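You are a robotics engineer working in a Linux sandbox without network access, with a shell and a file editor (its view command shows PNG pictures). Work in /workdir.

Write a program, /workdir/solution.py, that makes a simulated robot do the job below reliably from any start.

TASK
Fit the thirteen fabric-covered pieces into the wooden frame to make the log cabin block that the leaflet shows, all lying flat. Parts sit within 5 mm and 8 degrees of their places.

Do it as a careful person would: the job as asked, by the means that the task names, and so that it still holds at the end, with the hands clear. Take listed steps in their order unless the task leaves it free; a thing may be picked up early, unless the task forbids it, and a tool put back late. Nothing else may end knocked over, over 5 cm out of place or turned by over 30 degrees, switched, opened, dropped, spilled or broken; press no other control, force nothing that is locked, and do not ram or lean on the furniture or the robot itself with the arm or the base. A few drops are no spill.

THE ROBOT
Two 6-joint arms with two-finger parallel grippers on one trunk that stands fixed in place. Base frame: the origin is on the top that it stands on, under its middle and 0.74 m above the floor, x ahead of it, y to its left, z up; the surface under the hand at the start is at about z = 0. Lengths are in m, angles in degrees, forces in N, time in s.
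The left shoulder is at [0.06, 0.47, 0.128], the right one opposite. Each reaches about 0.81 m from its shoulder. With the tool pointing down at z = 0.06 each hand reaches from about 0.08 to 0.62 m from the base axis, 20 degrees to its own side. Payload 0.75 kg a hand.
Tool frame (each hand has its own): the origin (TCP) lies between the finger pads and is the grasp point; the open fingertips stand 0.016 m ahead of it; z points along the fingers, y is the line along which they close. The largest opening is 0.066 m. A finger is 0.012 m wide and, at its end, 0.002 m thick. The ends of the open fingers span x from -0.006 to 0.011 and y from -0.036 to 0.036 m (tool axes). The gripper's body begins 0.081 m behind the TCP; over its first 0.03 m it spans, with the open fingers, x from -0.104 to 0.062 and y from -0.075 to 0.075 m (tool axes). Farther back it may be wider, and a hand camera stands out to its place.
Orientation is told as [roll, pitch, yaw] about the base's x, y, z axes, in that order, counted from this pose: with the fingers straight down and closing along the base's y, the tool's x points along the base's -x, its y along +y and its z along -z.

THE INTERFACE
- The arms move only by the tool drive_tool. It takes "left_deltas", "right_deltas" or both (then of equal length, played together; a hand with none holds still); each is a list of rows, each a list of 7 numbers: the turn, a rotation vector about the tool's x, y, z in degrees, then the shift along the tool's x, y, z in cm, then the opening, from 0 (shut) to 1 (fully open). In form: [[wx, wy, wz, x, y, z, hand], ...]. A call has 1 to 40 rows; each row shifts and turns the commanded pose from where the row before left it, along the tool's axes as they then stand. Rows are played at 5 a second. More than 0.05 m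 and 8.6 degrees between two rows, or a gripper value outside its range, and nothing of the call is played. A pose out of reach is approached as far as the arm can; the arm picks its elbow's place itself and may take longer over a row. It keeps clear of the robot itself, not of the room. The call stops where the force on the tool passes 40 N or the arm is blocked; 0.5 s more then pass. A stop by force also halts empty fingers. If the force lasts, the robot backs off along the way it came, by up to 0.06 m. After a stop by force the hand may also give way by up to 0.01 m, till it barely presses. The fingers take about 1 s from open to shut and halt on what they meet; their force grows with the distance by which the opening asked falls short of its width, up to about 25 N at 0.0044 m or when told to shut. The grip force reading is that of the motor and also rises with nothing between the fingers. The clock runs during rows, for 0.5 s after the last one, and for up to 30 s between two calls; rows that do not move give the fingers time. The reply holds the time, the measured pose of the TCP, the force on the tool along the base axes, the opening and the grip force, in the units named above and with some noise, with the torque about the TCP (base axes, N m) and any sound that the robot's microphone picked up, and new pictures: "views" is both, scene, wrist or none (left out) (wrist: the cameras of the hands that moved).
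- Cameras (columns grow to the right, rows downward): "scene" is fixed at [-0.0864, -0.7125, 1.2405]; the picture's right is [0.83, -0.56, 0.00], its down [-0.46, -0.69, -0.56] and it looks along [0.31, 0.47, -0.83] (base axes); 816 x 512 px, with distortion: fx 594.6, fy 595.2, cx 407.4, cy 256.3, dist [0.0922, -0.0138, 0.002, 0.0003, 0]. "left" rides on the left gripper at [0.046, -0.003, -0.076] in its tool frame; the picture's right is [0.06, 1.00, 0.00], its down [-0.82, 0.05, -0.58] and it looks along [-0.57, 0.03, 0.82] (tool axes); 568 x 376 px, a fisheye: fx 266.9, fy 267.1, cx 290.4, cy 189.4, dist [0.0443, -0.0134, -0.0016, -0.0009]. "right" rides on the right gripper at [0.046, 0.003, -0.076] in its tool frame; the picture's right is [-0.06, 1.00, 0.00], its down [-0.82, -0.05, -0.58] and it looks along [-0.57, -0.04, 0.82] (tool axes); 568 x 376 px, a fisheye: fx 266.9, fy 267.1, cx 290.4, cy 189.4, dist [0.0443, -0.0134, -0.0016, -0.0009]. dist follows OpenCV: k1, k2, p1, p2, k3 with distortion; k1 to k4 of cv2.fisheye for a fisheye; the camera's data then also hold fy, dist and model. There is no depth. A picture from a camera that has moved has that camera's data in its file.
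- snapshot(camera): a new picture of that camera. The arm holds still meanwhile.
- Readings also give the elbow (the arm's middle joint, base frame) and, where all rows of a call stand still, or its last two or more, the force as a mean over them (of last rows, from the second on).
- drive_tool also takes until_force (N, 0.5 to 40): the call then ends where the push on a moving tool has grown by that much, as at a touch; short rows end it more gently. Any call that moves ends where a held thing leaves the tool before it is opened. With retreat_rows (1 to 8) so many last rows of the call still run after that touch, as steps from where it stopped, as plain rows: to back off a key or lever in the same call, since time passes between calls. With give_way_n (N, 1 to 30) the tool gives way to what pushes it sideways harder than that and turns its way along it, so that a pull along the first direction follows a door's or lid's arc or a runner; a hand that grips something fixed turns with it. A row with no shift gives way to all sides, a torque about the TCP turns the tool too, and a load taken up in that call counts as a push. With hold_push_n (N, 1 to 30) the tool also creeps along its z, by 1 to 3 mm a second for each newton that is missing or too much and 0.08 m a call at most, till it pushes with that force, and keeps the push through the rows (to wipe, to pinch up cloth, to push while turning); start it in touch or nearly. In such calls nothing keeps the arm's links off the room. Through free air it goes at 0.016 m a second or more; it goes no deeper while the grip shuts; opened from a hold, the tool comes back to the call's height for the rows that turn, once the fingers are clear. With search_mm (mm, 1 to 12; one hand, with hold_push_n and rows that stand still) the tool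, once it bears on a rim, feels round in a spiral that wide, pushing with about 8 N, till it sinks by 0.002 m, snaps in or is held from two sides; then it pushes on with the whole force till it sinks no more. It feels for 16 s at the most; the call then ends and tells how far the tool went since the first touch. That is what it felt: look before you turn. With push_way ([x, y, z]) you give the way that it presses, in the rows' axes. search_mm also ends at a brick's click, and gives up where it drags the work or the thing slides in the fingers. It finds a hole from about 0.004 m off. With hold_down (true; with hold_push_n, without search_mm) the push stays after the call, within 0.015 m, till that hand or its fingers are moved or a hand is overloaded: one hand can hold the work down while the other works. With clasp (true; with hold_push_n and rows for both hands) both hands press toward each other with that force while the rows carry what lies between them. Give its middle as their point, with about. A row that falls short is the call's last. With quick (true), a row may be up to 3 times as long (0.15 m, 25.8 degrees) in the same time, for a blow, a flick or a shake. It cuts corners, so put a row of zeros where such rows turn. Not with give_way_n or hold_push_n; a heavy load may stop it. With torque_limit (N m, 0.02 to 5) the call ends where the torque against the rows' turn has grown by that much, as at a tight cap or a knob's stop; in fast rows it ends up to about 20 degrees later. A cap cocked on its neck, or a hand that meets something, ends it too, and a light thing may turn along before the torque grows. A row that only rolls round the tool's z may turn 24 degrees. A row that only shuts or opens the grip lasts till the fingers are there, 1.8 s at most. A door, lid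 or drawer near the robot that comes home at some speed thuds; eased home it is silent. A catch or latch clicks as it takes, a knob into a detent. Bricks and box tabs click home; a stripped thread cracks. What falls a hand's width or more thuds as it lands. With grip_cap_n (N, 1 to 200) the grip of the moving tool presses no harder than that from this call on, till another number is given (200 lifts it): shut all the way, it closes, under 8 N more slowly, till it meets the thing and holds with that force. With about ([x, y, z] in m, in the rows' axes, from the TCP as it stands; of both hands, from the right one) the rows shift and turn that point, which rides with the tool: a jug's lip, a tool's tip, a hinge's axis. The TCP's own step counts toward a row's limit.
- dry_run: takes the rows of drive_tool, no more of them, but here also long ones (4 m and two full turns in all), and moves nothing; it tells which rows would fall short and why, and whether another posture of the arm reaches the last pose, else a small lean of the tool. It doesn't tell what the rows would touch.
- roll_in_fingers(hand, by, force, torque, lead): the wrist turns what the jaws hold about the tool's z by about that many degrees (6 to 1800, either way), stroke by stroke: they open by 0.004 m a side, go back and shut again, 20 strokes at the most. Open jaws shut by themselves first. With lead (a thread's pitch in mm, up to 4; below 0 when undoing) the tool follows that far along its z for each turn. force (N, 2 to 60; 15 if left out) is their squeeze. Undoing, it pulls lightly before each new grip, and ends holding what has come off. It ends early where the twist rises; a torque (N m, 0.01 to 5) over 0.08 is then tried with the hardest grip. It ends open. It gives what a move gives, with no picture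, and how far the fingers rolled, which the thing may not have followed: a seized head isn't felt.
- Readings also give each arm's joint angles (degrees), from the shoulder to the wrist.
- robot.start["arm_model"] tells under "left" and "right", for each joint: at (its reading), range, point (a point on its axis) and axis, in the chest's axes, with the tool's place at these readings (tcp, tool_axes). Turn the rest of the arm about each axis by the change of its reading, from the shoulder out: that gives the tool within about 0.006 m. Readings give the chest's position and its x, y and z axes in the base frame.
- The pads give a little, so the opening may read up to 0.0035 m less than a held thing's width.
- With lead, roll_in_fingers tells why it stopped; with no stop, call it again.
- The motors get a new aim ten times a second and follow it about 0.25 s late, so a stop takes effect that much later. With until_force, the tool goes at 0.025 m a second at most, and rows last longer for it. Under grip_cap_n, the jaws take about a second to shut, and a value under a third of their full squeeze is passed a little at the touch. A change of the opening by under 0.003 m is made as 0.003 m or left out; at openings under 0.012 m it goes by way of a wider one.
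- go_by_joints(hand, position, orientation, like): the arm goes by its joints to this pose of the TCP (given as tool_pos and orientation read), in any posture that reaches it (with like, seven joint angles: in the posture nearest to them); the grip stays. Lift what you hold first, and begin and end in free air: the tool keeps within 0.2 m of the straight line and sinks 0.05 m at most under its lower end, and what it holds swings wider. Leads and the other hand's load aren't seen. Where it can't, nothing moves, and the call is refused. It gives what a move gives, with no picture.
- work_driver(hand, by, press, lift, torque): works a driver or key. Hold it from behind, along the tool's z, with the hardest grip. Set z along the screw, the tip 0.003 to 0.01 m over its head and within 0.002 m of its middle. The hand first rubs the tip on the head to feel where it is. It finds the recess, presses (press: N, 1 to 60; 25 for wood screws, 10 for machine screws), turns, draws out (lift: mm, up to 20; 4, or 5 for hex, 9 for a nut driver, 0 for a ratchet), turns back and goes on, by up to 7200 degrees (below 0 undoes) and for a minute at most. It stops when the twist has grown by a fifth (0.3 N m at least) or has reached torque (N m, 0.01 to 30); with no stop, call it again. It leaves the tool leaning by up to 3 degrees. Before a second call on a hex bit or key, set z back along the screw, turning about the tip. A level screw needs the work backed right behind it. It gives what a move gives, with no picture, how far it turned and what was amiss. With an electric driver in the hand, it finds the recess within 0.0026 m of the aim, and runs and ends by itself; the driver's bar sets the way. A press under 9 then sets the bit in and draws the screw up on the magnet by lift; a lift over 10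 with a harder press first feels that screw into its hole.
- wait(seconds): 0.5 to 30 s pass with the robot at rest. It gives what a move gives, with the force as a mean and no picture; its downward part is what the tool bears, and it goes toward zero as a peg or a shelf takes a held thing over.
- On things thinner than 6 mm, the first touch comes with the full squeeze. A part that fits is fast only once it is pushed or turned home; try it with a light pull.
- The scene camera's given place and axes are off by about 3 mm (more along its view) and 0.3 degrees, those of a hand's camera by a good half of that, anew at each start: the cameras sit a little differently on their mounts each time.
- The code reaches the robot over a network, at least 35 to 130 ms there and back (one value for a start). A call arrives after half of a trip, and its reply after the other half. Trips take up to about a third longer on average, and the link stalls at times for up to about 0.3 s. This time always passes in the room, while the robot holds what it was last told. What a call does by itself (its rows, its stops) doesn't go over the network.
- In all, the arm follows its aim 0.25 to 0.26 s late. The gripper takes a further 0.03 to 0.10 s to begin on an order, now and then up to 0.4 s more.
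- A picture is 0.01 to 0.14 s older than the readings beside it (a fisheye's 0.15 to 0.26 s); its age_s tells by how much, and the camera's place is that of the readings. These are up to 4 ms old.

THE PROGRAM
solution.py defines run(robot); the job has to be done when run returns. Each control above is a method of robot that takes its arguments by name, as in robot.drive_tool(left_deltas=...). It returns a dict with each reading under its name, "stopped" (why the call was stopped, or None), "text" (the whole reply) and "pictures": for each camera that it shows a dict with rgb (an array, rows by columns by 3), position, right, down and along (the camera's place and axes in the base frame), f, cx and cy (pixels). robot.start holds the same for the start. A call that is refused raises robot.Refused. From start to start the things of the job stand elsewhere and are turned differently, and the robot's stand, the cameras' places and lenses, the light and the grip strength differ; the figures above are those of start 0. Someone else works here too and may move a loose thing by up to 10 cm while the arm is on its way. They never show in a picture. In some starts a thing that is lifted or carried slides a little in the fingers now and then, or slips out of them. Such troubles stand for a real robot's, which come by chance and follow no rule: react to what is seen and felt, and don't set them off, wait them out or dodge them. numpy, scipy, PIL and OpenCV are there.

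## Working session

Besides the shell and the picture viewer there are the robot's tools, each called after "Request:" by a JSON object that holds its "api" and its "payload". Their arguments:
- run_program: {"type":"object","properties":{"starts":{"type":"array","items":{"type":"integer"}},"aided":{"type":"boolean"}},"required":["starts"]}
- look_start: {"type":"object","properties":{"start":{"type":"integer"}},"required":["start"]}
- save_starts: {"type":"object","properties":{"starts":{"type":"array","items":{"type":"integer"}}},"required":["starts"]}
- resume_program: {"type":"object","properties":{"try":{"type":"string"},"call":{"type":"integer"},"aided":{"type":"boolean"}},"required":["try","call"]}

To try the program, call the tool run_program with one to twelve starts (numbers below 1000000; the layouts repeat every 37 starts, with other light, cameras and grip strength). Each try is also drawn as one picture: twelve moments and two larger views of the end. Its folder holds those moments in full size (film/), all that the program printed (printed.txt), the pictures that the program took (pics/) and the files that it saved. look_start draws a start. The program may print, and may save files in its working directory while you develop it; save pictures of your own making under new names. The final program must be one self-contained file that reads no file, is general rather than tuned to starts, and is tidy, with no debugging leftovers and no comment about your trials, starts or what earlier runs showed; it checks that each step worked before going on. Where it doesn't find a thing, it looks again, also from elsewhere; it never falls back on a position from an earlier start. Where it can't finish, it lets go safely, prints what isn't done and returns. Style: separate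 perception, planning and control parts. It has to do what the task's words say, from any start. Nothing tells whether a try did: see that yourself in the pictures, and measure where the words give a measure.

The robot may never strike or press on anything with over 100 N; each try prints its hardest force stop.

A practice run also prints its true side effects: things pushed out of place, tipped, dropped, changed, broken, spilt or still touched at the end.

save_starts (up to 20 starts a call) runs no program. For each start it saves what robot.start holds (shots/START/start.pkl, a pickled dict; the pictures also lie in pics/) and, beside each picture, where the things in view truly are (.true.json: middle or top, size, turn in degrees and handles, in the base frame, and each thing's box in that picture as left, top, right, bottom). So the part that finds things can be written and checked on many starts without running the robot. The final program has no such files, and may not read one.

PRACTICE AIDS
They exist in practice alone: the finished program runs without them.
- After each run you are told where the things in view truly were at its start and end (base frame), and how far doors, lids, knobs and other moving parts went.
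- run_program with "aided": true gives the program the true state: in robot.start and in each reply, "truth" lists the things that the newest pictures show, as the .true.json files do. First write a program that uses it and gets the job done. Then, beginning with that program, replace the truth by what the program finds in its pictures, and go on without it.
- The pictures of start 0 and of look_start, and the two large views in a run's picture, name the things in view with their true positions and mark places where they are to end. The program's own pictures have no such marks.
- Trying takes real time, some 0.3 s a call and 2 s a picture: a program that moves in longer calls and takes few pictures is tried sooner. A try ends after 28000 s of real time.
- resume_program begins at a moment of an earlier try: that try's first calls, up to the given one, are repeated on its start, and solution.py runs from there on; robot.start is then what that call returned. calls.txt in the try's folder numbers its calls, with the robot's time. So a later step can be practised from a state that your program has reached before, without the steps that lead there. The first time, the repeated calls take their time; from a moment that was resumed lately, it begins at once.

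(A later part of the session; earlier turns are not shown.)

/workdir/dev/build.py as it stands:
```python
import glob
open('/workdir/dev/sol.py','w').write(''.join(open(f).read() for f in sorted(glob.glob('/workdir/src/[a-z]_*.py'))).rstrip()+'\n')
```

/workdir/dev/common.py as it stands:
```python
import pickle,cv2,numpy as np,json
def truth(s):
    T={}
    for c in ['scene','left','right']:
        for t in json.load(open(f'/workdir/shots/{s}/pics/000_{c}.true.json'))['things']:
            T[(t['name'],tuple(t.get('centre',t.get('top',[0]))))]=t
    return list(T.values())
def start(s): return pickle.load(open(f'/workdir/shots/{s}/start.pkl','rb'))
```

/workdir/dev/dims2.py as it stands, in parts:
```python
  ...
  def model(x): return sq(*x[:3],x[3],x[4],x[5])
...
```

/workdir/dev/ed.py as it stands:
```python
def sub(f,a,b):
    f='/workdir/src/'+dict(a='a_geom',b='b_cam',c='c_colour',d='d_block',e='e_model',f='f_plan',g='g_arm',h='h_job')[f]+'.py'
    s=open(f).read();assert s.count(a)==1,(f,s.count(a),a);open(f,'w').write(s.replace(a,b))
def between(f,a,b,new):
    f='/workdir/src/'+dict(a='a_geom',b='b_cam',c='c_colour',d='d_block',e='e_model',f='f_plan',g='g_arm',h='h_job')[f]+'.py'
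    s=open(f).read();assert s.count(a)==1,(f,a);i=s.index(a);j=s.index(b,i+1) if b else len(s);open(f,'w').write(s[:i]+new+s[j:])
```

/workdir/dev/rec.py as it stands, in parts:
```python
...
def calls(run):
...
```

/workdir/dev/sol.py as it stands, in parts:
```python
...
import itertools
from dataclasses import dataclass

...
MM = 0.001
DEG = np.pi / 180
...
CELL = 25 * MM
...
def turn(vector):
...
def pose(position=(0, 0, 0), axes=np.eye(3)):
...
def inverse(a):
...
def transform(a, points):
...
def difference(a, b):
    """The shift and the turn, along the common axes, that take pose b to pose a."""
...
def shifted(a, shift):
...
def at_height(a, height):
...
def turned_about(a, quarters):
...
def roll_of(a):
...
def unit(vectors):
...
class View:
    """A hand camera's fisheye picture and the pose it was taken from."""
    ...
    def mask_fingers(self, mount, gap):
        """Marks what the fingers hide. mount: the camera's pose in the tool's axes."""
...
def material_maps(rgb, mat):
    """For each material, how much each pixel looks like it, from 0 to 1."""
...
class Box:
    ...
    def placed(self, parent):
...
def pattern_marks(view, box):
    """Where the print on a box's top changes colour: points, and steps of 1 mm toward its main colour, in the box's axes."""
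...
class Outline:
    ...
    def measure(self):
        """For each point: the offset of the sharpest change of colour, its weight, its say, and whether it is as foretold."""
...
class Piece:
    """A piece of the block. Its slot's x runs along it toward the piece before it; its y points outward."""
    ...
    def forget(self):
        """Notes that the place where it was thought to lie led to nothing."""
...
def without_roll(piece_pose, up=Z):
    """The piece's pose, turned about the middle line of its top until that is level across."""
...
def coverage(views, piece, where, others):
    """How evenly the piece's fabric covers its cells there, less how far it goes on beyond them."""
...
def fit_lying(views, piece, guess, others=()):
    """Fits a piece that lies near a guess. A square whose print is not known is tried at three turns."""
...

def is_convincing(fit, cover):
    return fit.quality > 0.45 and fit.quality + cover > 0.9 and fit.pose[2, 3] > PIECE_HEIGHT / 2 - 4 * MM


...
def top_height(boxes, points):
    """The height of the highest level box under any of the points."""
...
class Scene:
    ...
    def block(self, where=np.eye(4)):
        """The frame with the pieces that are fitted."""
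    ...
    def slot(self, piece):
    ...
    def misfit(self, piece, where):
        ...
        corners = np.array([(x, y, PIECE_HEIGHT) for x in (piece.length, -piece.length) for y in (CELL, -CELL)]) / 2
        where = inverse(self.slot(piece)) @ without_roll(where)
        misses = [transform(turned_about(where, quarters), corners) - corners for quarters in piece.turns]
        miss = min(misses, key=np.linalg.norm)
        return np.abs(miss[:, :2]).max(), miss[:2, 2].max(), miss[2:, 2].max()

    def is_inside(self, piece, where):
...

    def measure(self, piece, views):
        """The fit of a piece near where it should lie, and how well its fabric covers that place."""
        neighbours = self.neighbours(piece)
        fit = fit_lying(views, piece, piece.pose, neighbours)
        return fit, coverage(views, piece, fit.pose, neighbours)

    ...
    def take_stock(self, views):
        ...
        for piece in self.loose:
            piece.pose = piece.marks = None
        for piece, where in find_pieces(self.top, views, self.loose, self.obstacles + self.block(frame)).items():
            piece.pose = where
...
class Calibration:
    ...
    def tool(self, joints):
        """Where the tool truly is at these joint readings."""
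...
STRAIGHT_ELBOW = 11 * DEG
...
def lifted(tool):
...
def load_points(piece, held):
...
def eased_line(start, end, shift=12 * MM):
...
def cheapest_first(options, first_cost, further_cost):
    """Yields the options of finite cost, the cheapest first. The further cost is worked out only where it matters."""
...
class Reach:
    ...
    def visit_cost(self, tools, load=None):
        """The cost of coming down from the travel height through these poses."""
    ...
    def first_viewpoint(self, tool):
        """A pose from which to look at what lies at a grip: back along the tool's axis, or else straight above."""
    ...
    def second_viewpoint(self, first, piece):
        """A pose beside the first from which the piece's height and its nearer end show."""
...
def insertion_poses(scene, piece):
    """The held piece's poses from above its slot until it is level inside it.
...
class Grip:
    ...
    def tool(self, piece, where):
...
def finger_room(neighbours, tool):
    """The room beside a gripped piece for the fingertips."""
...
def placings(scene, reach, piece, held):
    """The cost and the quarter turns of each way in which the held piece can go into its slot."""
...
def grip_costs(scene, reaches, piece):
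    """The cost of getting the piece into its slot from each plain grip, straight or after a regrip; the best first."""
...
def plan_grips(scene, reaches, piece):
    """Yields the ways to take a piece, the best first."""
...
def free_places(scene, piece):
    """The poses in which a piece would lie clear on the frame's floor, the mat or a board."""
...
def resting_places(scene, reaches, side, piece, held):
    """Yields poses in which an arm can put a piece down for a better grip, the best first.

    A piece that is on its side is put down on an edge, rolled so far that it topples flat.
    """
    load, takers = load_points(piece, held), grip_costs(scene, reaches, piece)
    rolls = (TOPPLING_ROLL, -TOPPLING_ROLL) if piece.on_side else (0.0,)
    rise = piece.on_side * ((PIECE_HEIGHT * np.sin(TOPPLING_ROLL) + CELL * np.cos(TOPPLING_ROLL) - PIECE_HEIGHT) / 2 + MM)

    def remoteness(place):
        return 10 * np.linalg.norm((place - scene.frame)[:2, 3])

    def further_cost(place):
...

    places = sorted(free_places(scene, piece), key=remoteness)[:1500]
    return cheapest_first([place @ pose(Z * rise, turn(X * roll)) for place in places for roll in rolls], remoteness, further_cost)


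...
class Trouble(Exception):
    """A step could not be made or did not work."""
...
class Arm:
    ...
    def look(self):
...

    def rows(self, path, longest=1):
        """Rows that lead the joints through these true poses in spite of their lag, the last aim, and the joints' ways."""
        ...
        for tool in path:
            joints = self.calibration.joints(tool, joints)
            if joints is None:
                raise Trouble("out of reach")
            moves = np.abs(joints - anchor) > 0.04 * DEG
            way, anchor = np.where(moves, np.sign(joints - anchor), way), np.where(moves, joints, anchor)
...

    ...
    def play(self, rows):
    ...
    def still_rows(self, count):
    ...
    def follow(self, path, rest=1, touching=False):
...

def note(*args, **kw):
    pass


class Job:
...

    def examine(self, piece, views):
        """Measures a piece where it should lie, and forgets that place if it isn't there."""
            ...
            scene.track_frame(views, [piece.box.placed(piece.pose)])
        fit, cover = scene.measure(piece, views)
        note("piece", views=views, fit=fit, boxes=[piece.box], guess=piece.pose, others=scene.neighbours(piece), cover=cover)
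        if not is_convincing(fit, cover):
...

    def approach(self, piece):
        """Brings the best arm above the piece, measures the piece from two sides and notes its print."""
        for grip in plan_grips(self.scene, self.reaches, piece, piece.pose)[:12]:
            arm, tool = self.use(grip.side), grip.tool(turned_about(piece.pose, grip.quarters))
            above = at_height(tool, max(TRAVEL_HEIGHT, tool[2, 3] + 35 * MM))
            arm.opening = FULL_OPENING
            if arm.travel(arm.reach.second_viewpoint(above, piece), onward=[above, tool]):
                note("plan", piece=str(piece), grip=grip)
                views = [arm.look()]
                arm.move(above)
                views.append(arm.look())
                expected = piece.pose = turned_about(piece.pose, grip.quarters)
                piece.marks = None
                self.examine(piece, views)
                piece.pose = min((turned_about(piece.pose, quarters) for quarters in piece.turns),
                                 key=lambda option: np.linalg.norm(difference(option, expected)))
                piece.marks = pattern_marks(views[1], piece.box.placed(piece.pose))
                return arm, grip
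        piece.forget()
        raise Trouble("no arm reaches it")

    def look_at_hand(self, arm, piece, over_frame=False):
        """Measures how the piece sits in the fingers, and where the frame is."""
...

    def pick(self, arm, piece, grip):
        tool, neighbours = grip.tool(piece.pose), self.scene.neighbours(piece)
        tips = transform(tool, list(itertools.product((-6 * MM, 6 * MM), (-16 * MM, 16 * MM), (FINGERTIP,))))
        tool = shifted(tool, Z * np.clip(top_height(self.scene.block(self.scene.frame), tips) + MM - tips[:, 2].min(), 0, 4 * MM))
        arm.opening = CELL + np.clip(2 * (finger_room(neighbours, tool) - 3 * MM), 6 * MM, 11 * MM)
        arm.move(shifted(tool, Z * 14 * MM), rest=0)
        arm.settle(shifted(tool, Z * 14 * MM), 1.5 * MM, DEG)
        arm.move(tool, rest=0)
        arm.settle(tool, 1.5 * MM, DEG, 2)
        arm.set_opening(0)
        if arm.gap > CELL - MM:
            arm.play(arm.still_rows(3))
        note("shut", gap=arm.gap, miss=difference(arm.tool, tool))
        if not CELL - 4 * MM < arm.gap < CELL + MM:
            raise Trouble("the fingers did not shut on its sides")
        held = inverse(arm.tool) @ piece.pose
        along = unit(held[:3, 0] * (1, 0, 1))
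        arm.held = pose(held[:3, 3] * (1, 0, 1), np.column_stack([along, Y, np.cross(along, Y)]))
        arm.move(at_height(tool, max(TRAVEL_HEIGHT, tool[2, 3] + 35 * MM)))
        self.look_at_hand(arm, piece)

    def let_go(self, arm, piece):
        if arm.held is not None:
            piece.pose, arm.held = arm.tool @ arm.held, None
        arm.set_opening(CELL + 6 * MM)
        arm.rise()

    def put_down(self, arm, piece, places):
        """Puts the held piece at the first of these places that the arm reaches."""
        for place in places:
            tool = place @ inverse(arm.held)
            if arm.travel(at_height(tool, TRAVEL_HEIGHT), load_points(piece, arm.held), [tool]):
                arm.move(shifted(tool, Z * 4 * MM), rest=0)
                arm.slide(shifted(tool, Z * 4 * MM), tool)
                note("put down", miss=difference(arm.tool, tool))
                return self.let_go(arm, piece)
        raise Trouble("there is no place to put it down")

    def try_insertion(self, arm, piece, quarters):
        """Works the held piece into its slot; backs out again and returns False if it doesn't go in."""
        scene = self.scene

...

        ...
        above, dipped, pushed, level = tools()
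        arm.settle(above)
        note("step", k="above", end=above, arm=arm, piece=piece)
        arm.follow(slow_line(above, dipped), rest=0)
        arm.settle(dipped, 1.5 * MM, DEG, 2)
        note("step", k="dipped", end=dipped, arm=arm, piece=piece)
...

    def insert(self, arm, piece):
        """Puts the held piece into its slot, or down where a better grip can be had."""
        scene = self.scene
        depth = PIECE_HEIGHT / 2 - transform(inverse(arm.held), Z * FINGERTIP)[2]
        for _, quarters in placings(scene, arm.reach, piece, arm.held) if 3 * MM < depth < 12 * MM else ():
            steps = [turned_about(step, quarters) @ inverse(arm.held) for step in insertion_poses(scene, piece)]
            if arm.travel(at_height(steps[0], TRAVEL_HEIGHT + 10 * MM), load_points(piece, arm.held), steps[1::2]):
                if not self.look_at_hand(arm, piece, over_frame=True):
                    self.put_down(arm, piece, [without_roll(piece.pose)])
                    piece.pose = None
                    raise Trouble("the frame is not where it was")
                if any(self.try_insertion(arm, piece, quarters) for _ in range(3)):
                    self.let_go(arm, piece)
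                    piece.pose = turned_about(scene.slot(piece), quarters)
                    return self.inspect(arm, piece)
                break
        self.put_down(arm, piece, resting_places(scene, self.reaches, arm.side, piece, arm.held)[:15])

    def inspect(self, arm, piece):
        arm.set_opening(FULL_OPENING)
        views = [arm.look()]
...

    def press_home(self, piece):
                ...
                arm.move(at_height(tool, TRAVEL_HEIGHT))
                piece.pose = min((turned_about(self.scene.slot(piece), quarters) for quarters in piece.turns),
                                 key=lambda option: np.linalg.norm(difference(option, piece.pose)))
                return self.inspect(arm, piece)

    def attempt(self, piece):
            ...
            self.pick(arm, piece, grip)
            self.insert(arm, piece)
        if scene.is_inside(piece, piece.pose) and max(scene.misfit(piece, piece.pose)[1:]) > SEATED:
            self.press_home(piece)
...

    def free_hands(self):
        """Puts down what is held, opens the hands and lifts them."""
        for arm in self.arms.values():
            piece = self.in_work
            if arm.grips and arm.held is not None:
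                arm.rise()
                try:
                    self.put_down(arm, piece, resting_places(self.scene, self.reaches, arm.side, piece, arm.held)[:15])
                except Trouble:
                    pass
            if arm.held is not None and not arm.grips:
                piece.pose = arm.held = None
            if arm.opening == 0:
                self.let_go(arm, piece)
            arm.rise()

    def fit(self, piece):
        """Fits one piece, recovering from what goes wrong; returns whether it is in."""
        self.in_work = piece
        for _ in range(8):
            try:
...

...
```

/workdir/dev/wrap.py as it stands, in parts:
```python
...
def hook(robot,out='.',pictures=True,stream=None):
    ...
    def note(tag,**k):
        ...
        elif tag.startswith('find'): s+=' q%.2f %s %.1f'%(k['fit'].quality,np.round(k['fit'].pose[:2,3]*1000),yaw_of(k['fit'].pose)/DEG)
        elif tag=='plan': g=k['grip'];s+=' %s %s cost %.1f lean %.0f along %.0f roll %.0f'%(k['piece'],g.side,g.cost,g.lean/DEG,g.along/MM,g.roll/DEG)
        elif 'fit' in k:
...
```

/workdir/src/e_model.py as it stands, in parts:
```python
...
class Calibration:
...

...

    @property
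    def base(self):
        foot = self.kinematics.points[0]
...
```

```bash
cd /workdir/dev && cp sol.py /tmp/sol_a.py && (python3 t19.py 'range(37)' 1 > /tmp/p0 2>&1 &  python3 t19.py 'range(37)' 0 m > /tmp/p1 2>&1 &) ; sleep 3; python3 - <<'E'
from ed import *
# arm
sub('g','''    def rows(self, path, longest=1):''','''    def joints_toward(self, tool, near):
        """The joint readings for a pose, drawn toward the shoulder as far as it lies out of reach."""
        inward = unit((self.kinematics.points[0] - tool[:3, 3]) * (1, 1, 0))
        for shift in np.arange(0, 50, 2) * MM:
            joints = self.calibration.joints(shifted(tool, inward * shift), near)
            if joints is not None and joints[2] > STRAIGHT_ELBOW + 9 * DEG:
                return joints
        raise Trouble("it is out of reach")

    def rows(self, path, longest=1):''')
sub('g','''            joints = self.calibration.joints(tool, joints)
            if joints is None:
                raise Trouble("out of reach")
''','''            joints = self.joints_toward(tool, joints)
''')
E
cat > t28.py <<'E'
from viz import *
import glob
def load(run): return pickle.load(open('/workdir/v/dump/%s.pkl'%run,'rb'))
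def view(e):
    pic,p,m,g=e;v=View({**pic,'rgb':cv2.imdecode(pic['rgb'],1)});v.pose=p;v.mask_fingers(m['mount'],m['gap']);v.materials=material_maps(v.rgb,m['mat']);v.meta=m;v.on_grid=g;return v
def boxes(L): return [Box(*b) for b in L]
if __name__=='__main__':
    for f in sorted(glob.glob('/workdir/v/dump/*')):
        run=f.split('/')[-1][:-4];D=load(run)
        print(run,' '.join('%d:%s%d:%.2f(%.0f)'%(e['n'],e['boxes'][0][2][:2],round(e['boxes'][0][1][0]/CELL),e['q'],roll_of(e['pose'])/DEG) for e in D if e['tag']=='piece'))
E
python3 t28.py
```

```text
012_start37 43:bl7:0.97(-1) 81:bl7:0.98(2) 86:bl6:0.96(-0) 97:bl6:0.00(0) 138:bl6:0.98(-3) 173:bl6:1.00(-6) 180:pi6:0.95(-1) 212:pi6:1.00(-0) 217:pi5:0.99(-0) 249:pi5:0.96(-1) 255:pu5:0.95(-0) 285:pu5:0.92(-1) 290:pu4:0.95(-9) 320:pu4:0.91(-0) 325:ye4:0.98(0) 350:ye4:0.98(1) 355:ye3:0.91(-1) 380:ye3:0.98(2) 388:te3:0.85(1) 420:te3:0.92(3) 427:te2:0.88(-4) 457:te2:0.97(1) 464:wh2:0.94(-0) 494:wh2:0.92(-1)
012_start39 43:bl7:0.96(-2) 77:bl7:0.98(1) 82:bl6:0.96(-0) 111:bl6:0.99(1) 118:pi6:0.94(-1) 143:pi6:0.94(-0) 150:pi5:0.99(0) 210:pi5:0.76(3) 226:pi5:0.68(-8) 232:pi5:0.78(-31) 365:pi5:0.53(9) 409:pi5:0.95(-1) 437:pi5:0.99(0) 442:pu5:0.95(-1) 475:pu5:0.92(-2) 480:pu4:0.96(-10) 514:pu4:0.90(1)
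012_start42 43:bl7:0.94(-2) 77:bl7:0.98(-1) 82:bl6:0.97(-1) 107:bl6:0.98(1) 114:pi6:0.94(-1) 142:pi6:0.98(-1) 149:pi5:0.97(-0) 159:pi5:0.34(-0)
012_start43 79:bl7:0.95(1) 109:bl7:0.98(-3) 115:bl6:0.98(-5) 143:bl6:0.96(3) 150:pi6:0.94(-1) 182:pi6:0.98(-0) 189:pi5:0.97(-6) 218:pi5:0.83(28) 229:pi5:0.88(30) 234:pi5:0.93(31) 263:pi5:0.82(34) 280:pi5:0.80(38) 289:pi5:0.87(38) 297:pu5:0.95(-2) 329:pu5:0.88(-1)
012_start50 43:bl7:0.96(-1) 78:bl7:0.99(-1) 84:bl6:0.97(1) 113:bl6:0.99(2) 120:pi6:0.95(-0) 172:pi6:1.00(-0) 179:pi5:0.95(-5) 225:pi5:0.94(-1) 232:pu5:0.96(-1)
012_start56 43:bl7:0.94(3) 73:bl7:0.98(-0) 78:bl6:0.96(3) 108:bl6:0.98(2) 115:pi6:0.90(-1) 146:pi6:0.97(-1) 153:pi5:0.96(-5)
012_start62 95:bl7:0.98(-1) 132:bl7:0.98(-0)
012_start67 43:bl7:0.99(0) 62:bl7:0.96(-2) 98:bl7:0.97(-3) 112:bl7:0.96(-1) 120:bl6:0.97(0) 155:bl6:0.99(1) 162:pi6:0.94(-1) 197:pi6:0.96(-1) 204:pi5:0.96(0) 228:pi5:0.97(-0) 258:pi5:0.94(1) 263:pu5:0.94(-1) 297:pu5:0.91(-1) 309:pu5:0.87(-1)
012_start72 43:bl7:0.95(-1) 73:bl7:0.97(1) 78:bl6:0.94(-2) 107:bl6:0.99(0) 114:pi6:0.97(-1) 147:pi6:1.00(0) 154:pi5:0.90(-5) 223:pi5:0.95(-1) 254:pi5:0.73(-12) 272:pi5:0.77(0) 281:pi5:0.70(11) 292:pi5:0.81(10) 303:pi5:0.69(27) 317:pi5:0.64(26)
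```

```bash
cd /workdir/dev && python3 build.py && cat > t29.py <<'E'
from t28 import *
import sys
for run,ns in (('012_start72',(154,254,272,281,292,303,317)),('012_start39',(210,226,232,365,409,514)),('012_start43',(218,229,263,280,329)),('012_start37',(388,427,494)),('012_start67',(309,))):
    for e in load(run):
        if e['tag']=='piece' and e['n'] in ns:
            V=[view(v) for v in e['views']];b=e['boxes'][0];p=Piece(b[2],round(b[1][0]/CELL),None,marks=b[3]);O=boxes(e['others'])
            tr=[t for t in V[-1].meta['truth'] or [] if 'fabric' in t['name'] and 'centre' in t]
            t=min(tr,key=lambda t:np.linalg.norm(np.array(t['centre'])-e['pose'][:3,3])) if tr else {}
            s='%s %d m%d tilt %s z %s |'%(run[4:],e['n'],b[3] is not None,t.get('tilt'),t.get('centre',[0,0,0])[2])
            f0=fit_lying(V,p,e['guess'],O);s+=' first q%.2f n%d r%.0f|'%(f0.quality,f0.support,roll_of(f0.pose)/DEG);p.marks=None
            for side in(False,True):
                p.on_side=side
                for r in(0,30,-30):
                    g=without_roll(f0.pose);g=shifted(g,Z*(2.5*MM*side+(2*MM if r else 0)))@pose(axes=turn(X*r*DEG))
                    f=fit_lying(V,p,g,O);s+=' %s%.0f:%.2f/%d'%('S' if side else 'U',roll_of(f.pose)/DEG,f.quality,f.support)
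            print(s,flush=True)
E
python3 t29.py
```

```text
start72 154 m0 tilt 5 z 0.015 | first q0.90 n113 r-5| U-5:0.92/114 U2:0.96/190 U-6:0.80/99 S2:0.59/110 S20:0.63/114 S-27:0.67/119
start72 254 m1 tilt 64 z 0.024 | first q0.73 n310 r-12| U-9:0.82/111 U13:0.50/100 U-33:0.79/148 S-24:0.86/190 S32:0.51/97 S-24:0.83/183
start72 272 m1 tilt 90 z 0.022 | first q0.77 n221 r0| U-7:0.50/85 U23:0.52/99 U-13:0.42/33 S0:0.80/110 S-0:0.79/110 S-15:0.73/58
start72 281 m0 tilt 90 z 0.022 | first q0.70 n108 r11| U10:0.87/55 U30:0.53/90 U-32:0.45/71 S-0:0.81/131 S7:0.98/89 S-6:0.64/88
start72 292 m0 tilt 90 z 0.022 | first q0.81 n80 r10| U28:0.60/71 U31:0.44/90 U-18:0.54/109 S3:0.89/126 S8:0.93/51 S-4:0.60/91
start72 303 m0 tilt 90 z 0.022 | first q0.69 n81 r27| U26:0.76/81 U32:0.51/93 U-15:0.54/103 S3:0.95/134 S8:0.84/64 S-3:0.65/155
start72 317 m0 tilt 90 z 0.022 | first q0.64 n112 r26| U26:0.70/79 U31:0.54/86 U-15:0.47/76 S2:0.95/142 S8:0.96/91 S0:0.90/146
start39 210 m1 tilt 35 z 0.024 | first q0.76 n128 r3| U2:0.65/137 U42:0.74/173 U-33:0.88/203 S8:0.63/129 S56:0.69/135 S-45:0.91/189
start39 226 m1 tilt 36 z 0.024 | first q0.68 n85 r-8| U-3:0.60/85 U35:0.74/160 U-34:0.71/93 S-17:0.69/81 S47:0.70/166 S-36:0.69/91
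start39 232 m0 tilt 36 z 0.024 | first q0.78 n112 r-31| U-9:0.78/72 U32:0.57/135 U-33:0.79/121 S-8:0.73/69 S42:0.61/146 S-49:0.64/96
start39 365 m0 tilt 0 z 0.02 | first q0.53 n92 r9| U7:0.39/98 U42:0.34/73 U-19:0.34/73 S-4:0.23/39 S23:0.24/46 S-30:0.17/31
start39 409 m0 tilt 0 z 0.02 | first q0.95 n193 r-1| U-1:0.96/188 U0:0.99/152 U-8:0.99/87 S15:0.58/120 S6:0.40/43 S-31:0.70/117
start39 514 m1 tilt 0 z 0.02 | first q0.90 n260 r1| U1:0.74/72 U15:0.91/99 U-31:0.51/50 S2:0.58/63 S25:0.64/67 S-20:0.61/96
start43 218 m1 tilt 34 z 0.024 | first q0.83 n297 r28| U1:0.66/126 U31:0.92/167 U-48:0.77/172 S-5:0.67/123 S45:0.96/89 S-42:0.59/130
start43 229 m1 tilt 33 z 0.024 | first q0.88 n313 r30| U1:0.65/121 U31:0.87/133 U-36:0.59/130 S9:0.53/72 S43:0.64/85 S-41:0.56/124
start43 263 m1 tilt 41 z 0.025 | first q0.82 n298 r34| U-2:0.81/124 U38:0.86/180 U-36:0.71/156 S5:0.78/47 S50:0.69/101 S-39:0.60/134
start43 280 m1 tilt 42 z 0.025 | first q0.80 n224 r38| U9:0.59/77 U38:0.82/138 U-23:0.72/92 S30:0.47/74 S30:0.67/82 S-32:0.73/129
start43 329 m1 tilt 0 z 0.02 | first q0.88 n290 r-1| U-12:0.87/58 U1:0.80/93 U-12:0.89/73 S-13:0.67/92 S23:0.63/141 S-24:0.68/89
start37 388 m0 tilt 8 z 0.015 | first q0.85 n122 r1| U1:0.85/122 U9:0.88/140 U-3:0.86/152 S-1:0.46/82 S34:0.54/71 S-20:0.65/86
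start37 427 m0 tilt 0 z 0.016 | first q0.88 n90 r-4| U-4:0.87/90 U4:0.90/115 U-8:0.92/74 S6:0.61/56 S21:0.67/59 S-26:0.78/73
start37 494 m1 tilt 0 z 0.02 | first q0.92 n141 r-1| U0:1.00/58 U12:0.84/42 U-1:1.00/61 S-2:0.62/47 S19:0.54/52 S-25:0.67/48
start67 309 m1 tilt 0 z 0.02 | first q0.87 n255 r-1| U-2:0.84/137 U16:0.58/68 U-37:0.68/68 S7:0.71/125 S28:0.61/118 S-28:0.37/51
```

```bash
cd /workdir/dev && python3 - <<'E'
from ed import *
sub('a','from dataclasses import dataclass','from dataclasses import dataclass, replace')
sub('f','''    A piece that is on its side is put down on an edge, rolled so far that it topples flat.
    """
    load, takers = load_points(piece, held), grip_costs(scene, reaches, piece)
    rolls = (TOPPLING_ROLL, -TOPPLING_ROLL) if piece.on_side else (0.0,)
    rise = piece.on_side * ((PIECE_HEIGHT * np.sin(TOPPLING_ROLL) + CELL * np.cos(TOPPLING_ROLL) - PIECE_HEIGHT) / 2 + MM)

    def remoteness(place):
        return 10 * np.linalg.norm((place - scene.frame)[:2, 3])
''','''    A piece that is on its side is best put down on an edge, rolled so far that it topples flat.
    """
    load, takers = load_points(piece, held), grip_costs(scene, reaches, piece)

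    def rolled(place, roll):
        rise = (PIECE_HEIGHT * abs(np.sin(roll)) + CELL * np.cos(roll) - PIECE_HEIGHT) / 2 + MM
        return place @ pose(Z * rise, turn(X * roll))

    def first_cost(place):
        return 10 * np.linalg.norm((place - scene.frame)[:2, 3]) - 8 * abs(roll_of(place))
''')
sub('f','''    places = sorted(free_places(scene, piece), key=remoteness)[:1500]
    return cheapest_first([place @ pose(Z * rise, turn(X * roll)) for place in places for roll in rolls], remoteness, further_cost)
''','''    places = sorted(free_places(scene, piece), key=first_cost)[:1500]
    if piece.on_side:
        places = [rolled(place, way * TOPPLING_ROLL) for place in places for way in (1, -1, 0)]
    return cheapest_first(places, first_cost, further_cost)
''')
sub('d','''def is_convincing(''','''def fit_any_way_up(views, piece, guess, others):
    """Fits a piece that may also lean on something or lie on its side. Returns the fit and whether it is on its side."""
    first = fit_lying(views, piece, guess, others)
    options = [(1.2, first, piece.on_side)]
    if first.quality < 0.9:
        for on_side, quarters, roll in itertools.product((False, True), range(1 + (piece.cells == 1)), (0, 28 * DEG, -28 * DEG)):
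            rise = 2.5 * MM * (on_side - piece.on_side + bool(roll))
            start = turned_about(without_roll(first.pose), quarters) @ pose(Z * rise, turn(X * roll))
            fit = fit_lying(views, replace(piece, on_side=on_side), start, others)
            options.append((0.85 if on_side or abs(roll_of(fit.pose)) > 20 * DEG else 1.0, fit, on_side))
    return max(options, key=lambda option: option[0] * option[1].support * option[1].quality ** 2)[1:]


def is_convincing(''')
sub('d','''        miss = min(misses, key=np.linalg.norm)
        return np.abs(miss[:, :2]).max(), miss[:2, 2].max(), miss[2:, 2].max()
''','''        miss = min(misses, key=np.linalg.norm)
        return np.abs(miss[:, :2]).max() if flat else np.inf, miss[:2, 2].max(), miss[2:, 2].max()
''')
sub('d','''        where = inverse(self.slot(piece)) @ without_roll(where)
''','''        flat = not piece.on_side and abs(roll_of(where)) < 16 * DEG
        where = inverse(self.slot(piece)) @ without_roll(where)
''')
sub('d','''    def measure(self, piece, views):
        """The fit of a piece near where it should lie, and how well its fabric covers that place."""
        neighbours = self.neighbours(piece)
        fit = fit_lying(views, piece, piece.pose, neighbours)
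''','''    def measure(self, piece, views, any_way_up=False):
        """The fit of a piece near where it should lie, and how well its fabric covers that place."""
        neighbours = self.neighbours(piece)
        if any_way_up:
            fit, piece.on_side = fit_any_way_up(views, piece, piece.pose, neighbours)
        else:
            fit = fit_lying(views, piece, piece.pose, neighbours)
''')
sub('d','''            piece.pose = piece.marks = None
''','''            piece.pose, piece.marks, piece.on_side = None, None, False
''')
sub('h','def examine(self, piece, views):','def examine(self, piece, views, any_way_up=False):')
sub('h','scene.measure(piece, views)\n        note("piece"','scene.measure(piece, views, any_way_up)\n        note("piece"')
between('h','    def approach','    def look_at_hand','''    def approach(self, piece):
        """Brings the best arm above the piece, measures the piece from two sides and notes its print."""
        for grip in itertools.islice(plan_grips(self.scene, self.reaches, piece), 25):
            arm, expected = self.use(grip.side), turned_about(piece.pose, grip.quarters)
            tool = grip.tool(piece, expected)
            above = arm.reach.first_viewpoint(tool)
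            arm.opening = FULL_OPENING
            if arm.travel(arm.reach.second_viewpoint(above, piece), onward=[above, lifted(tool), tool]):
                note("plan", piece=str(piece), grip=grip)
                views = [arm.look()]
                arm.move(above)
                views.append(arm.look())
                piece.pose, piece.marks = expected, None
                self.examine(piece, views, any_way_up=True)
                piece.pose = piece.turned_like(piece.pose, expected)
                piece.marks = pattern_marks(views[1], piece.box.placed(piece.pose))
                return arm, grip
        piece.forget()
        raise Trouble("no arm reaches it")

''')
sub('d','''    @property
    def length(self):''','''    def turned_like(self, where, model):
        """Of the poses that give it the same shape in that place, the one nearest to the model."""
        options = [turned_about(where, quarters) for quarters in self.turns]
        return min(options, key=lambda option: np.linalg.norm(difference(option, model)))

    @property
    def length(self):''')
between('h','    def pick(','    def try_insertion','''    def pick(self, arm, piece, grip):
        tool, neighbours = grip.tool(piece, piece.pose), self.scene.neighbours(piece)
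        tips = transform(tool, list(itertools.product((-6 * MM, 6 * MM), (-16 * MM, 16 * MM), (FINGERTIP,))))
        tool = shifted(tool, Z * np.clip(top_height(self.scene.block(self.scene.frame), tips) + MM - tips[:, 2].min(), 0, 4 * MM))
        if arm.reach.visit_cost([tool]) == np.inf:
            raise Trouble("it needs another grip")
        arm.opening = CELL + np.clip(2 * (finger_room(neighbours, tool) - 3 * MM), 6 * MM, 11 * MM) + 8 * MM * abs(np.sin(grip.roll))
        near = shifted(tool, Z * 18 * MM)
        arm.follow(eased_line(arm.tool, lifted(tool)) + eased_line(lifted(tool), near), rest=0)
        arm.settle(near, 1.5 * MM, DEG)
        arm.move(tool, rest=0)
        arm.settle(tool, 1.5 * MM, DEG, 2)
        arm.set_opening(0)
        if arm.gap > SQUARE_GRIP:
            arm.play(arm.still_rows(3))
        note("shut", gap=arm.gap, miss=difference(arm.tool, tool))
        if not arm.grips or arm.gap > CELL + 7 * MM:
            raise Trouble("the fingers did not shut on its sides")
        held = inverse(arm.tool) @ piece.pose
        along = unit(held[:3, 0] * (1, 0, 1))
        arm.held = pose(held[:3, 3] * (1, 0, 1), np.column_stack([along, Y, np.cross(along, Y)]))
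        arm.move(lifted(tool))
        if arm.gap > SQUARE_GRIP:
            raise Trouble("it sits askew in the fingers")
        if piece.on_side != (arm.gap < SIDE_GRIP):
            piece.on_side, piece.marks = not piece.on_side, None
        self.look_at_hand(arm, piece)

    def let_go(self, arm, piece):
        arm.set_opening(max(arm.gap + 5 * MM, CELL + 6 * MM))
        if arm.held is not None:
            piece.pose, arm.held = without_roll(arm.tool @ arm.held), None
            if piece.on_side:
                piece.on_side = False
                arm.move(arm.tool @ pose(-Z * 25 * MM), rest=0)
        arm.rise()

    def put_down(self, arm, piece):
        """Puts the held piece where a better grip can be had, or else back where it was."""
        piece.handovers += 1
        places = resting_places(self.scene, self.reaches, arm.side, piece, arm.held)
        for place in itertools.chain(itertools.islice(places, 25), [piece.pose]):
            tool = place @ inverse(arm.held)
            if arm.travel(lifted(tool), load_points(piece, arm.held), [tool]):
                arm.move(shifted(tool, Z * 22 * MM), rest=0)
                arm.settle(shifted(tool, Z * 22 * MM), 2 * MM, DEG, 2)
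                arm.move(shifted(tool, Z * 4 * MM), rest=0)
                arm.slide(shifted(tool, Z * 4 * MM), tool)
                note("put down", miss=difference(arm.tool, tool), at=np.round(place[:3, 3] / MM))
                return self.let_go(arm, piece)
        raise Trouble("there is no place to put it down")

''')
sub('h','''def note(*args, **kw):
    pass
''','''# The fingers read less than the first opening on a piece that is on its side, and more than the second on one askew.
SIDE_GRIP, SQUARE_GRIP = 21 * MM, 24.1 * MM


def note(*args, **kw):
    pass
''')
sub('h','arm.settle(above)\n','arm.settle(above, tries=5)\n')
sub('h','arm.settle(dipped, 1.5 * MM, DEG, 2)','arm.settle(dipped, 1.5 * MM, DEG, 4)')
between('h','    def insert(','    def inspect','''    def insert(self, arm, piece):
        """Puts the held piece into its slot if it can; returns whether it did."""
        scene = self.scene
        depth = PIECE_HEIGHT / 2 - transform(inverse(arm.held), Z * FINGERTIP)[2]
        if piece.on_side or not 3 * MM < depth < 12 * MM:
            return False
        for _, quarters in placings(scene, arm.reach, piece, arm.held):
            steps = [turned_about(step, quarters) @ inverse(arm.held) for step in insertion_poses(scene, piece)]
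            if arm.travel(at_height(steps[0], TRAVEL_HEIGHT + 10 * MM), load_points(piece, arm.held), steps[1::2]):
                if not self.look_at_hand(arm, piece, over_frame=True):
                    self.find_frame_again(arm)
                if not any(self.try_insertion(arm, piece, quarters) for _ in range(3)):
                    return False
                self.let_go(arm, piece)
                piece.pose = turned_about(scene.slot(piece), quarters)
                self.inspect(arm, piece)
                return True
        return False

''')
sub('h','''                piece.pose = min((turned_about(self.scene.slot(piece), quarters) for quarters in piece.turns),
                                 key=lambda option: np.linalg.norm(difference(option, piece.pose)))
''','''                piece.pose = piece.turned_like(self.scene.slot(piece), piece.pose)
''')
sub('h','''            self.insert(arm, piece)
''','''            if not (grip.direct and self.insert(arm, piece)):
                return self.put_down(arm, piece)
''')
between('h','    def free_hands','    def fit(','''    def free_hands(self):
        """Puts down what is held, opens the hands and lifts them."""
        piece = self.in_work
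        for arm in self.arms.values():
            if arm.held is not None:
                arm.play(arm.still_rows(4))
                if arm.grips:
                    arm.rise()
                    self.put_down(arm, piece)
                else:
                    piece.pose = arm.held = None
            if arm.opening == 0:
                self.let_go(arm, piece)
            arm.rise()

''')
sub('h','for _ in range(8):','for _ in range(12):')
E
cat /tmp/p0 | grep -E 'NO|LOOP|#|room|:[3-9]|>[2-9]'; echo; cat /tmp/p1 | grep -E 'NO|LOOP|#|:[3-9]|>[2-9]'; wc -l /tmp/p0 /tmp/p1
```

```text
1 0 bl6 r0:0.0F l0:0.0>0.0|pu4 NONE [  22. -186.] 14s
9 0 bl7 l0:0.0S l-24:0.0>0.7|bl6 r24o2:0.8 NOROUTEF l-8:0.2>0.0|ye3 l8r12:0.9F r0:0.0>0.0 14s
   8 /tmp/p0
  10 /tmp/p1
  18 total
```

```bash
cd /workdir/dev && python3 - <<'E'
from ed import *
sub('h','''    def put_down(self, arm, piece):
        """Puts the held piece where a better grip can be had, or else back where it was."""
        piece.handovers += 1
        places = resting_places(self.scene, self.reaches, arm.side, piece, arm.held)
        for place in itertools.chain(itertools.islice(places, 25), [piece.pose]):
''','''    def put_down(self, arm, piece, places=()):
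        """Puts the held piece at the first of these places that the arm reaches, or else back where it was."""
        for place in itertools.chain(itertools.islice(places, 25), [piece.pose]):
''')
sub('h','''    def try_insertion''','''    def hand_over(self, arm, piece):
        """Puts the held piece down where either arm can get a better grip on it."""
        piece.handovers += 1
        self.put_down(arm, piece, resting_places(self.scene, self.reaches, arm.side, piece, arm.held))

    def try_insertion''')
sub('h','''                    self.find_frame_again(arm)
''','''                    self.put_down(arm, piece)
                    piece.pose = None
                    raise Trouble("the frame is not where it was")
''')
sub('h','return self.put_down(arm, piece)\n        if scene','return self.hand_over(arm, piece)\n        if scene')
sub('h','''                    arm.rise()
                    self.put_down(arm, piece)''','''                    arm.rise()
                    self.hand_over(arm, piece)''')
E
sed -i "s/s+=' %s %s cost %.1f lean %.0f along %.0f roll %.0f'%(k\['piece'\],g.side,g.cost,g.lean\/DEG,g.along\/MM,g.roll\/DEG)/s+=' %s %s direct %d lean %.0f along %.2f roll %.0f'%(k['piece'],g.side,g.direct,g.lean\/DEG,g.along,g.roll\/DEG)/" wrap.py; grep -n direct wrap.py | cut -c1-80; python3 build.py; python3 - <<'E'
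import rec,glob,collections,re
C=collections.Counter()
for d in sorted(glob.glob('/workdir/runs/01[12]*')):
    run=d.split('/')[-1]
    for n,k,r in rec.calls(run):
        if isinstance(r,dict) and r.get('stopped'): C[(run,re.sub(r'[\d.]+','#',r['stopped'])[:80])]+=1
print(C)
E
```

```text
14:        elif tag=='plan': g=k['grip'];s+=' %s %s direct %d lean %.0f along %.
Counter()
```

```bash
cd /workdir/dev && cat > t30.py <<'E'
from t28 import *
import sys,time
for f in sorted(glob.glob('/workdir/v/dump/*')):
    run=f.split('/')[-1][:-4];out=[]
    for e in load(run):
        if e['tag']=='piece' and e['boxes'][0][3] is None and e['q']<.9:
            V=[view(v) for v in e['views']];b=e['boxes'][0];p=Piece(b[2],round(b[1][0]/CELL),None);O=boxes(e['others'])
            tr=[t for t in V[-1].meta['truth'] or [] if 'fabric' in t['name'] and 'centre' in t]
            t=min(tr,key=lambda t:np.linalg.norm(np.array(t['centre'])-e['pose'][:3,3])) if tr else {}
            t0=time.time();f,s=fit_any_way_up(V,p,e['guess'],O)
            print(run[4:],e['n'],p,'true tilt',t.get('tilt'),'q%.2f->%.2f side %d roll %.0f cover %.2f %.1fs'%(e['q'],f.quality,s,roll_of(f.pose)/DEG,coverage(V,replace(p,on_side=s),f.pose,O),time.time()-t0),flush=True)
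E
python3 t30.py;  cat /tmp/p0 | grep -E 'NO|LOOP|#|room|:[3-9]|>[2-9]'; echo; cat /tmp/p1 | grep -E 'NON|LOOP|#|:[3-9]|>[2-9]'; wc -l /tmp/p0 /tmp/p1
```

```text
start37 97 blue 6-cell piece true tilt 0 q0.00->0.00 side 0 roll 1 cover 0.00 1.5s
start37 388 teal 3-cell piece true tilt 8 q0.85->0.85 side 0 roll 1 cover 0.94 1.3s
start37 427 teal 2-cell piece true tilt 0 q0.88->0.88 side 0 roll -4 cover 0.96 1.4s
start39 232 pink 5-cell piece true tilt 36 q0.78->0.78 side 0 roll -31 cover 0.69 1.5s
start39 365 pink 5-cell piece true tilt 0 q0.53->0.53 side 0 roll 9 cover 0.11 1.5s
start42 159 pink 5-cell piece true tilt 0 q0.34->0.34 side 0 roll -0 cover -1.58 1.2s
start43 289 pink 5-cell piece true tilt 42 q0.87->0.87 side 0 roll 38 cover 0.79 1.5s
start72 154 pink 5-cell piece true tilt 5 q0.90->0.97 side 0 roll 2 cover 0.84 1.2s
start72 281 pink 5-cell piece true tilt 90 q0.70->0.81 side 1 roll -0 cover 0.75 1.4s
start72 292 pink 5-cell piece true tilt 90 q0.81->0.89 side 1 roll 3 cover 0.69 1.5s
start72 303 pink 5-cell piece true tilt 90 q0.69->0.95 side 1 roll 3 cover 0.79 1.5s
start72 317 pink 5-cell piece true tilt 90 q0.64->0.95 side 1 roll 2 cover 0.75 1.3s

1 0 bl6 r0:0.0F l0:0.0>0.0|pu4 NONE [  22. -186.] 14s
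11 0 bl6 r0:0.0F l0:0.0>0.0|pu4 r0:0.0F l0:0.0>0.0|te2 NONE [544. 251.] 8s
  10 /tmp/p0
  13 /tmp/p1
  23 total
```

```bash
cd /workdir && python3 dev/build.py && cp dev/sol.py v/sol_014.py && cat solution.py
```

```text
import sys; sys.path.insert(0,'/workdir/dev')
import wrap
def run(robot): wrap.run(robot)
```

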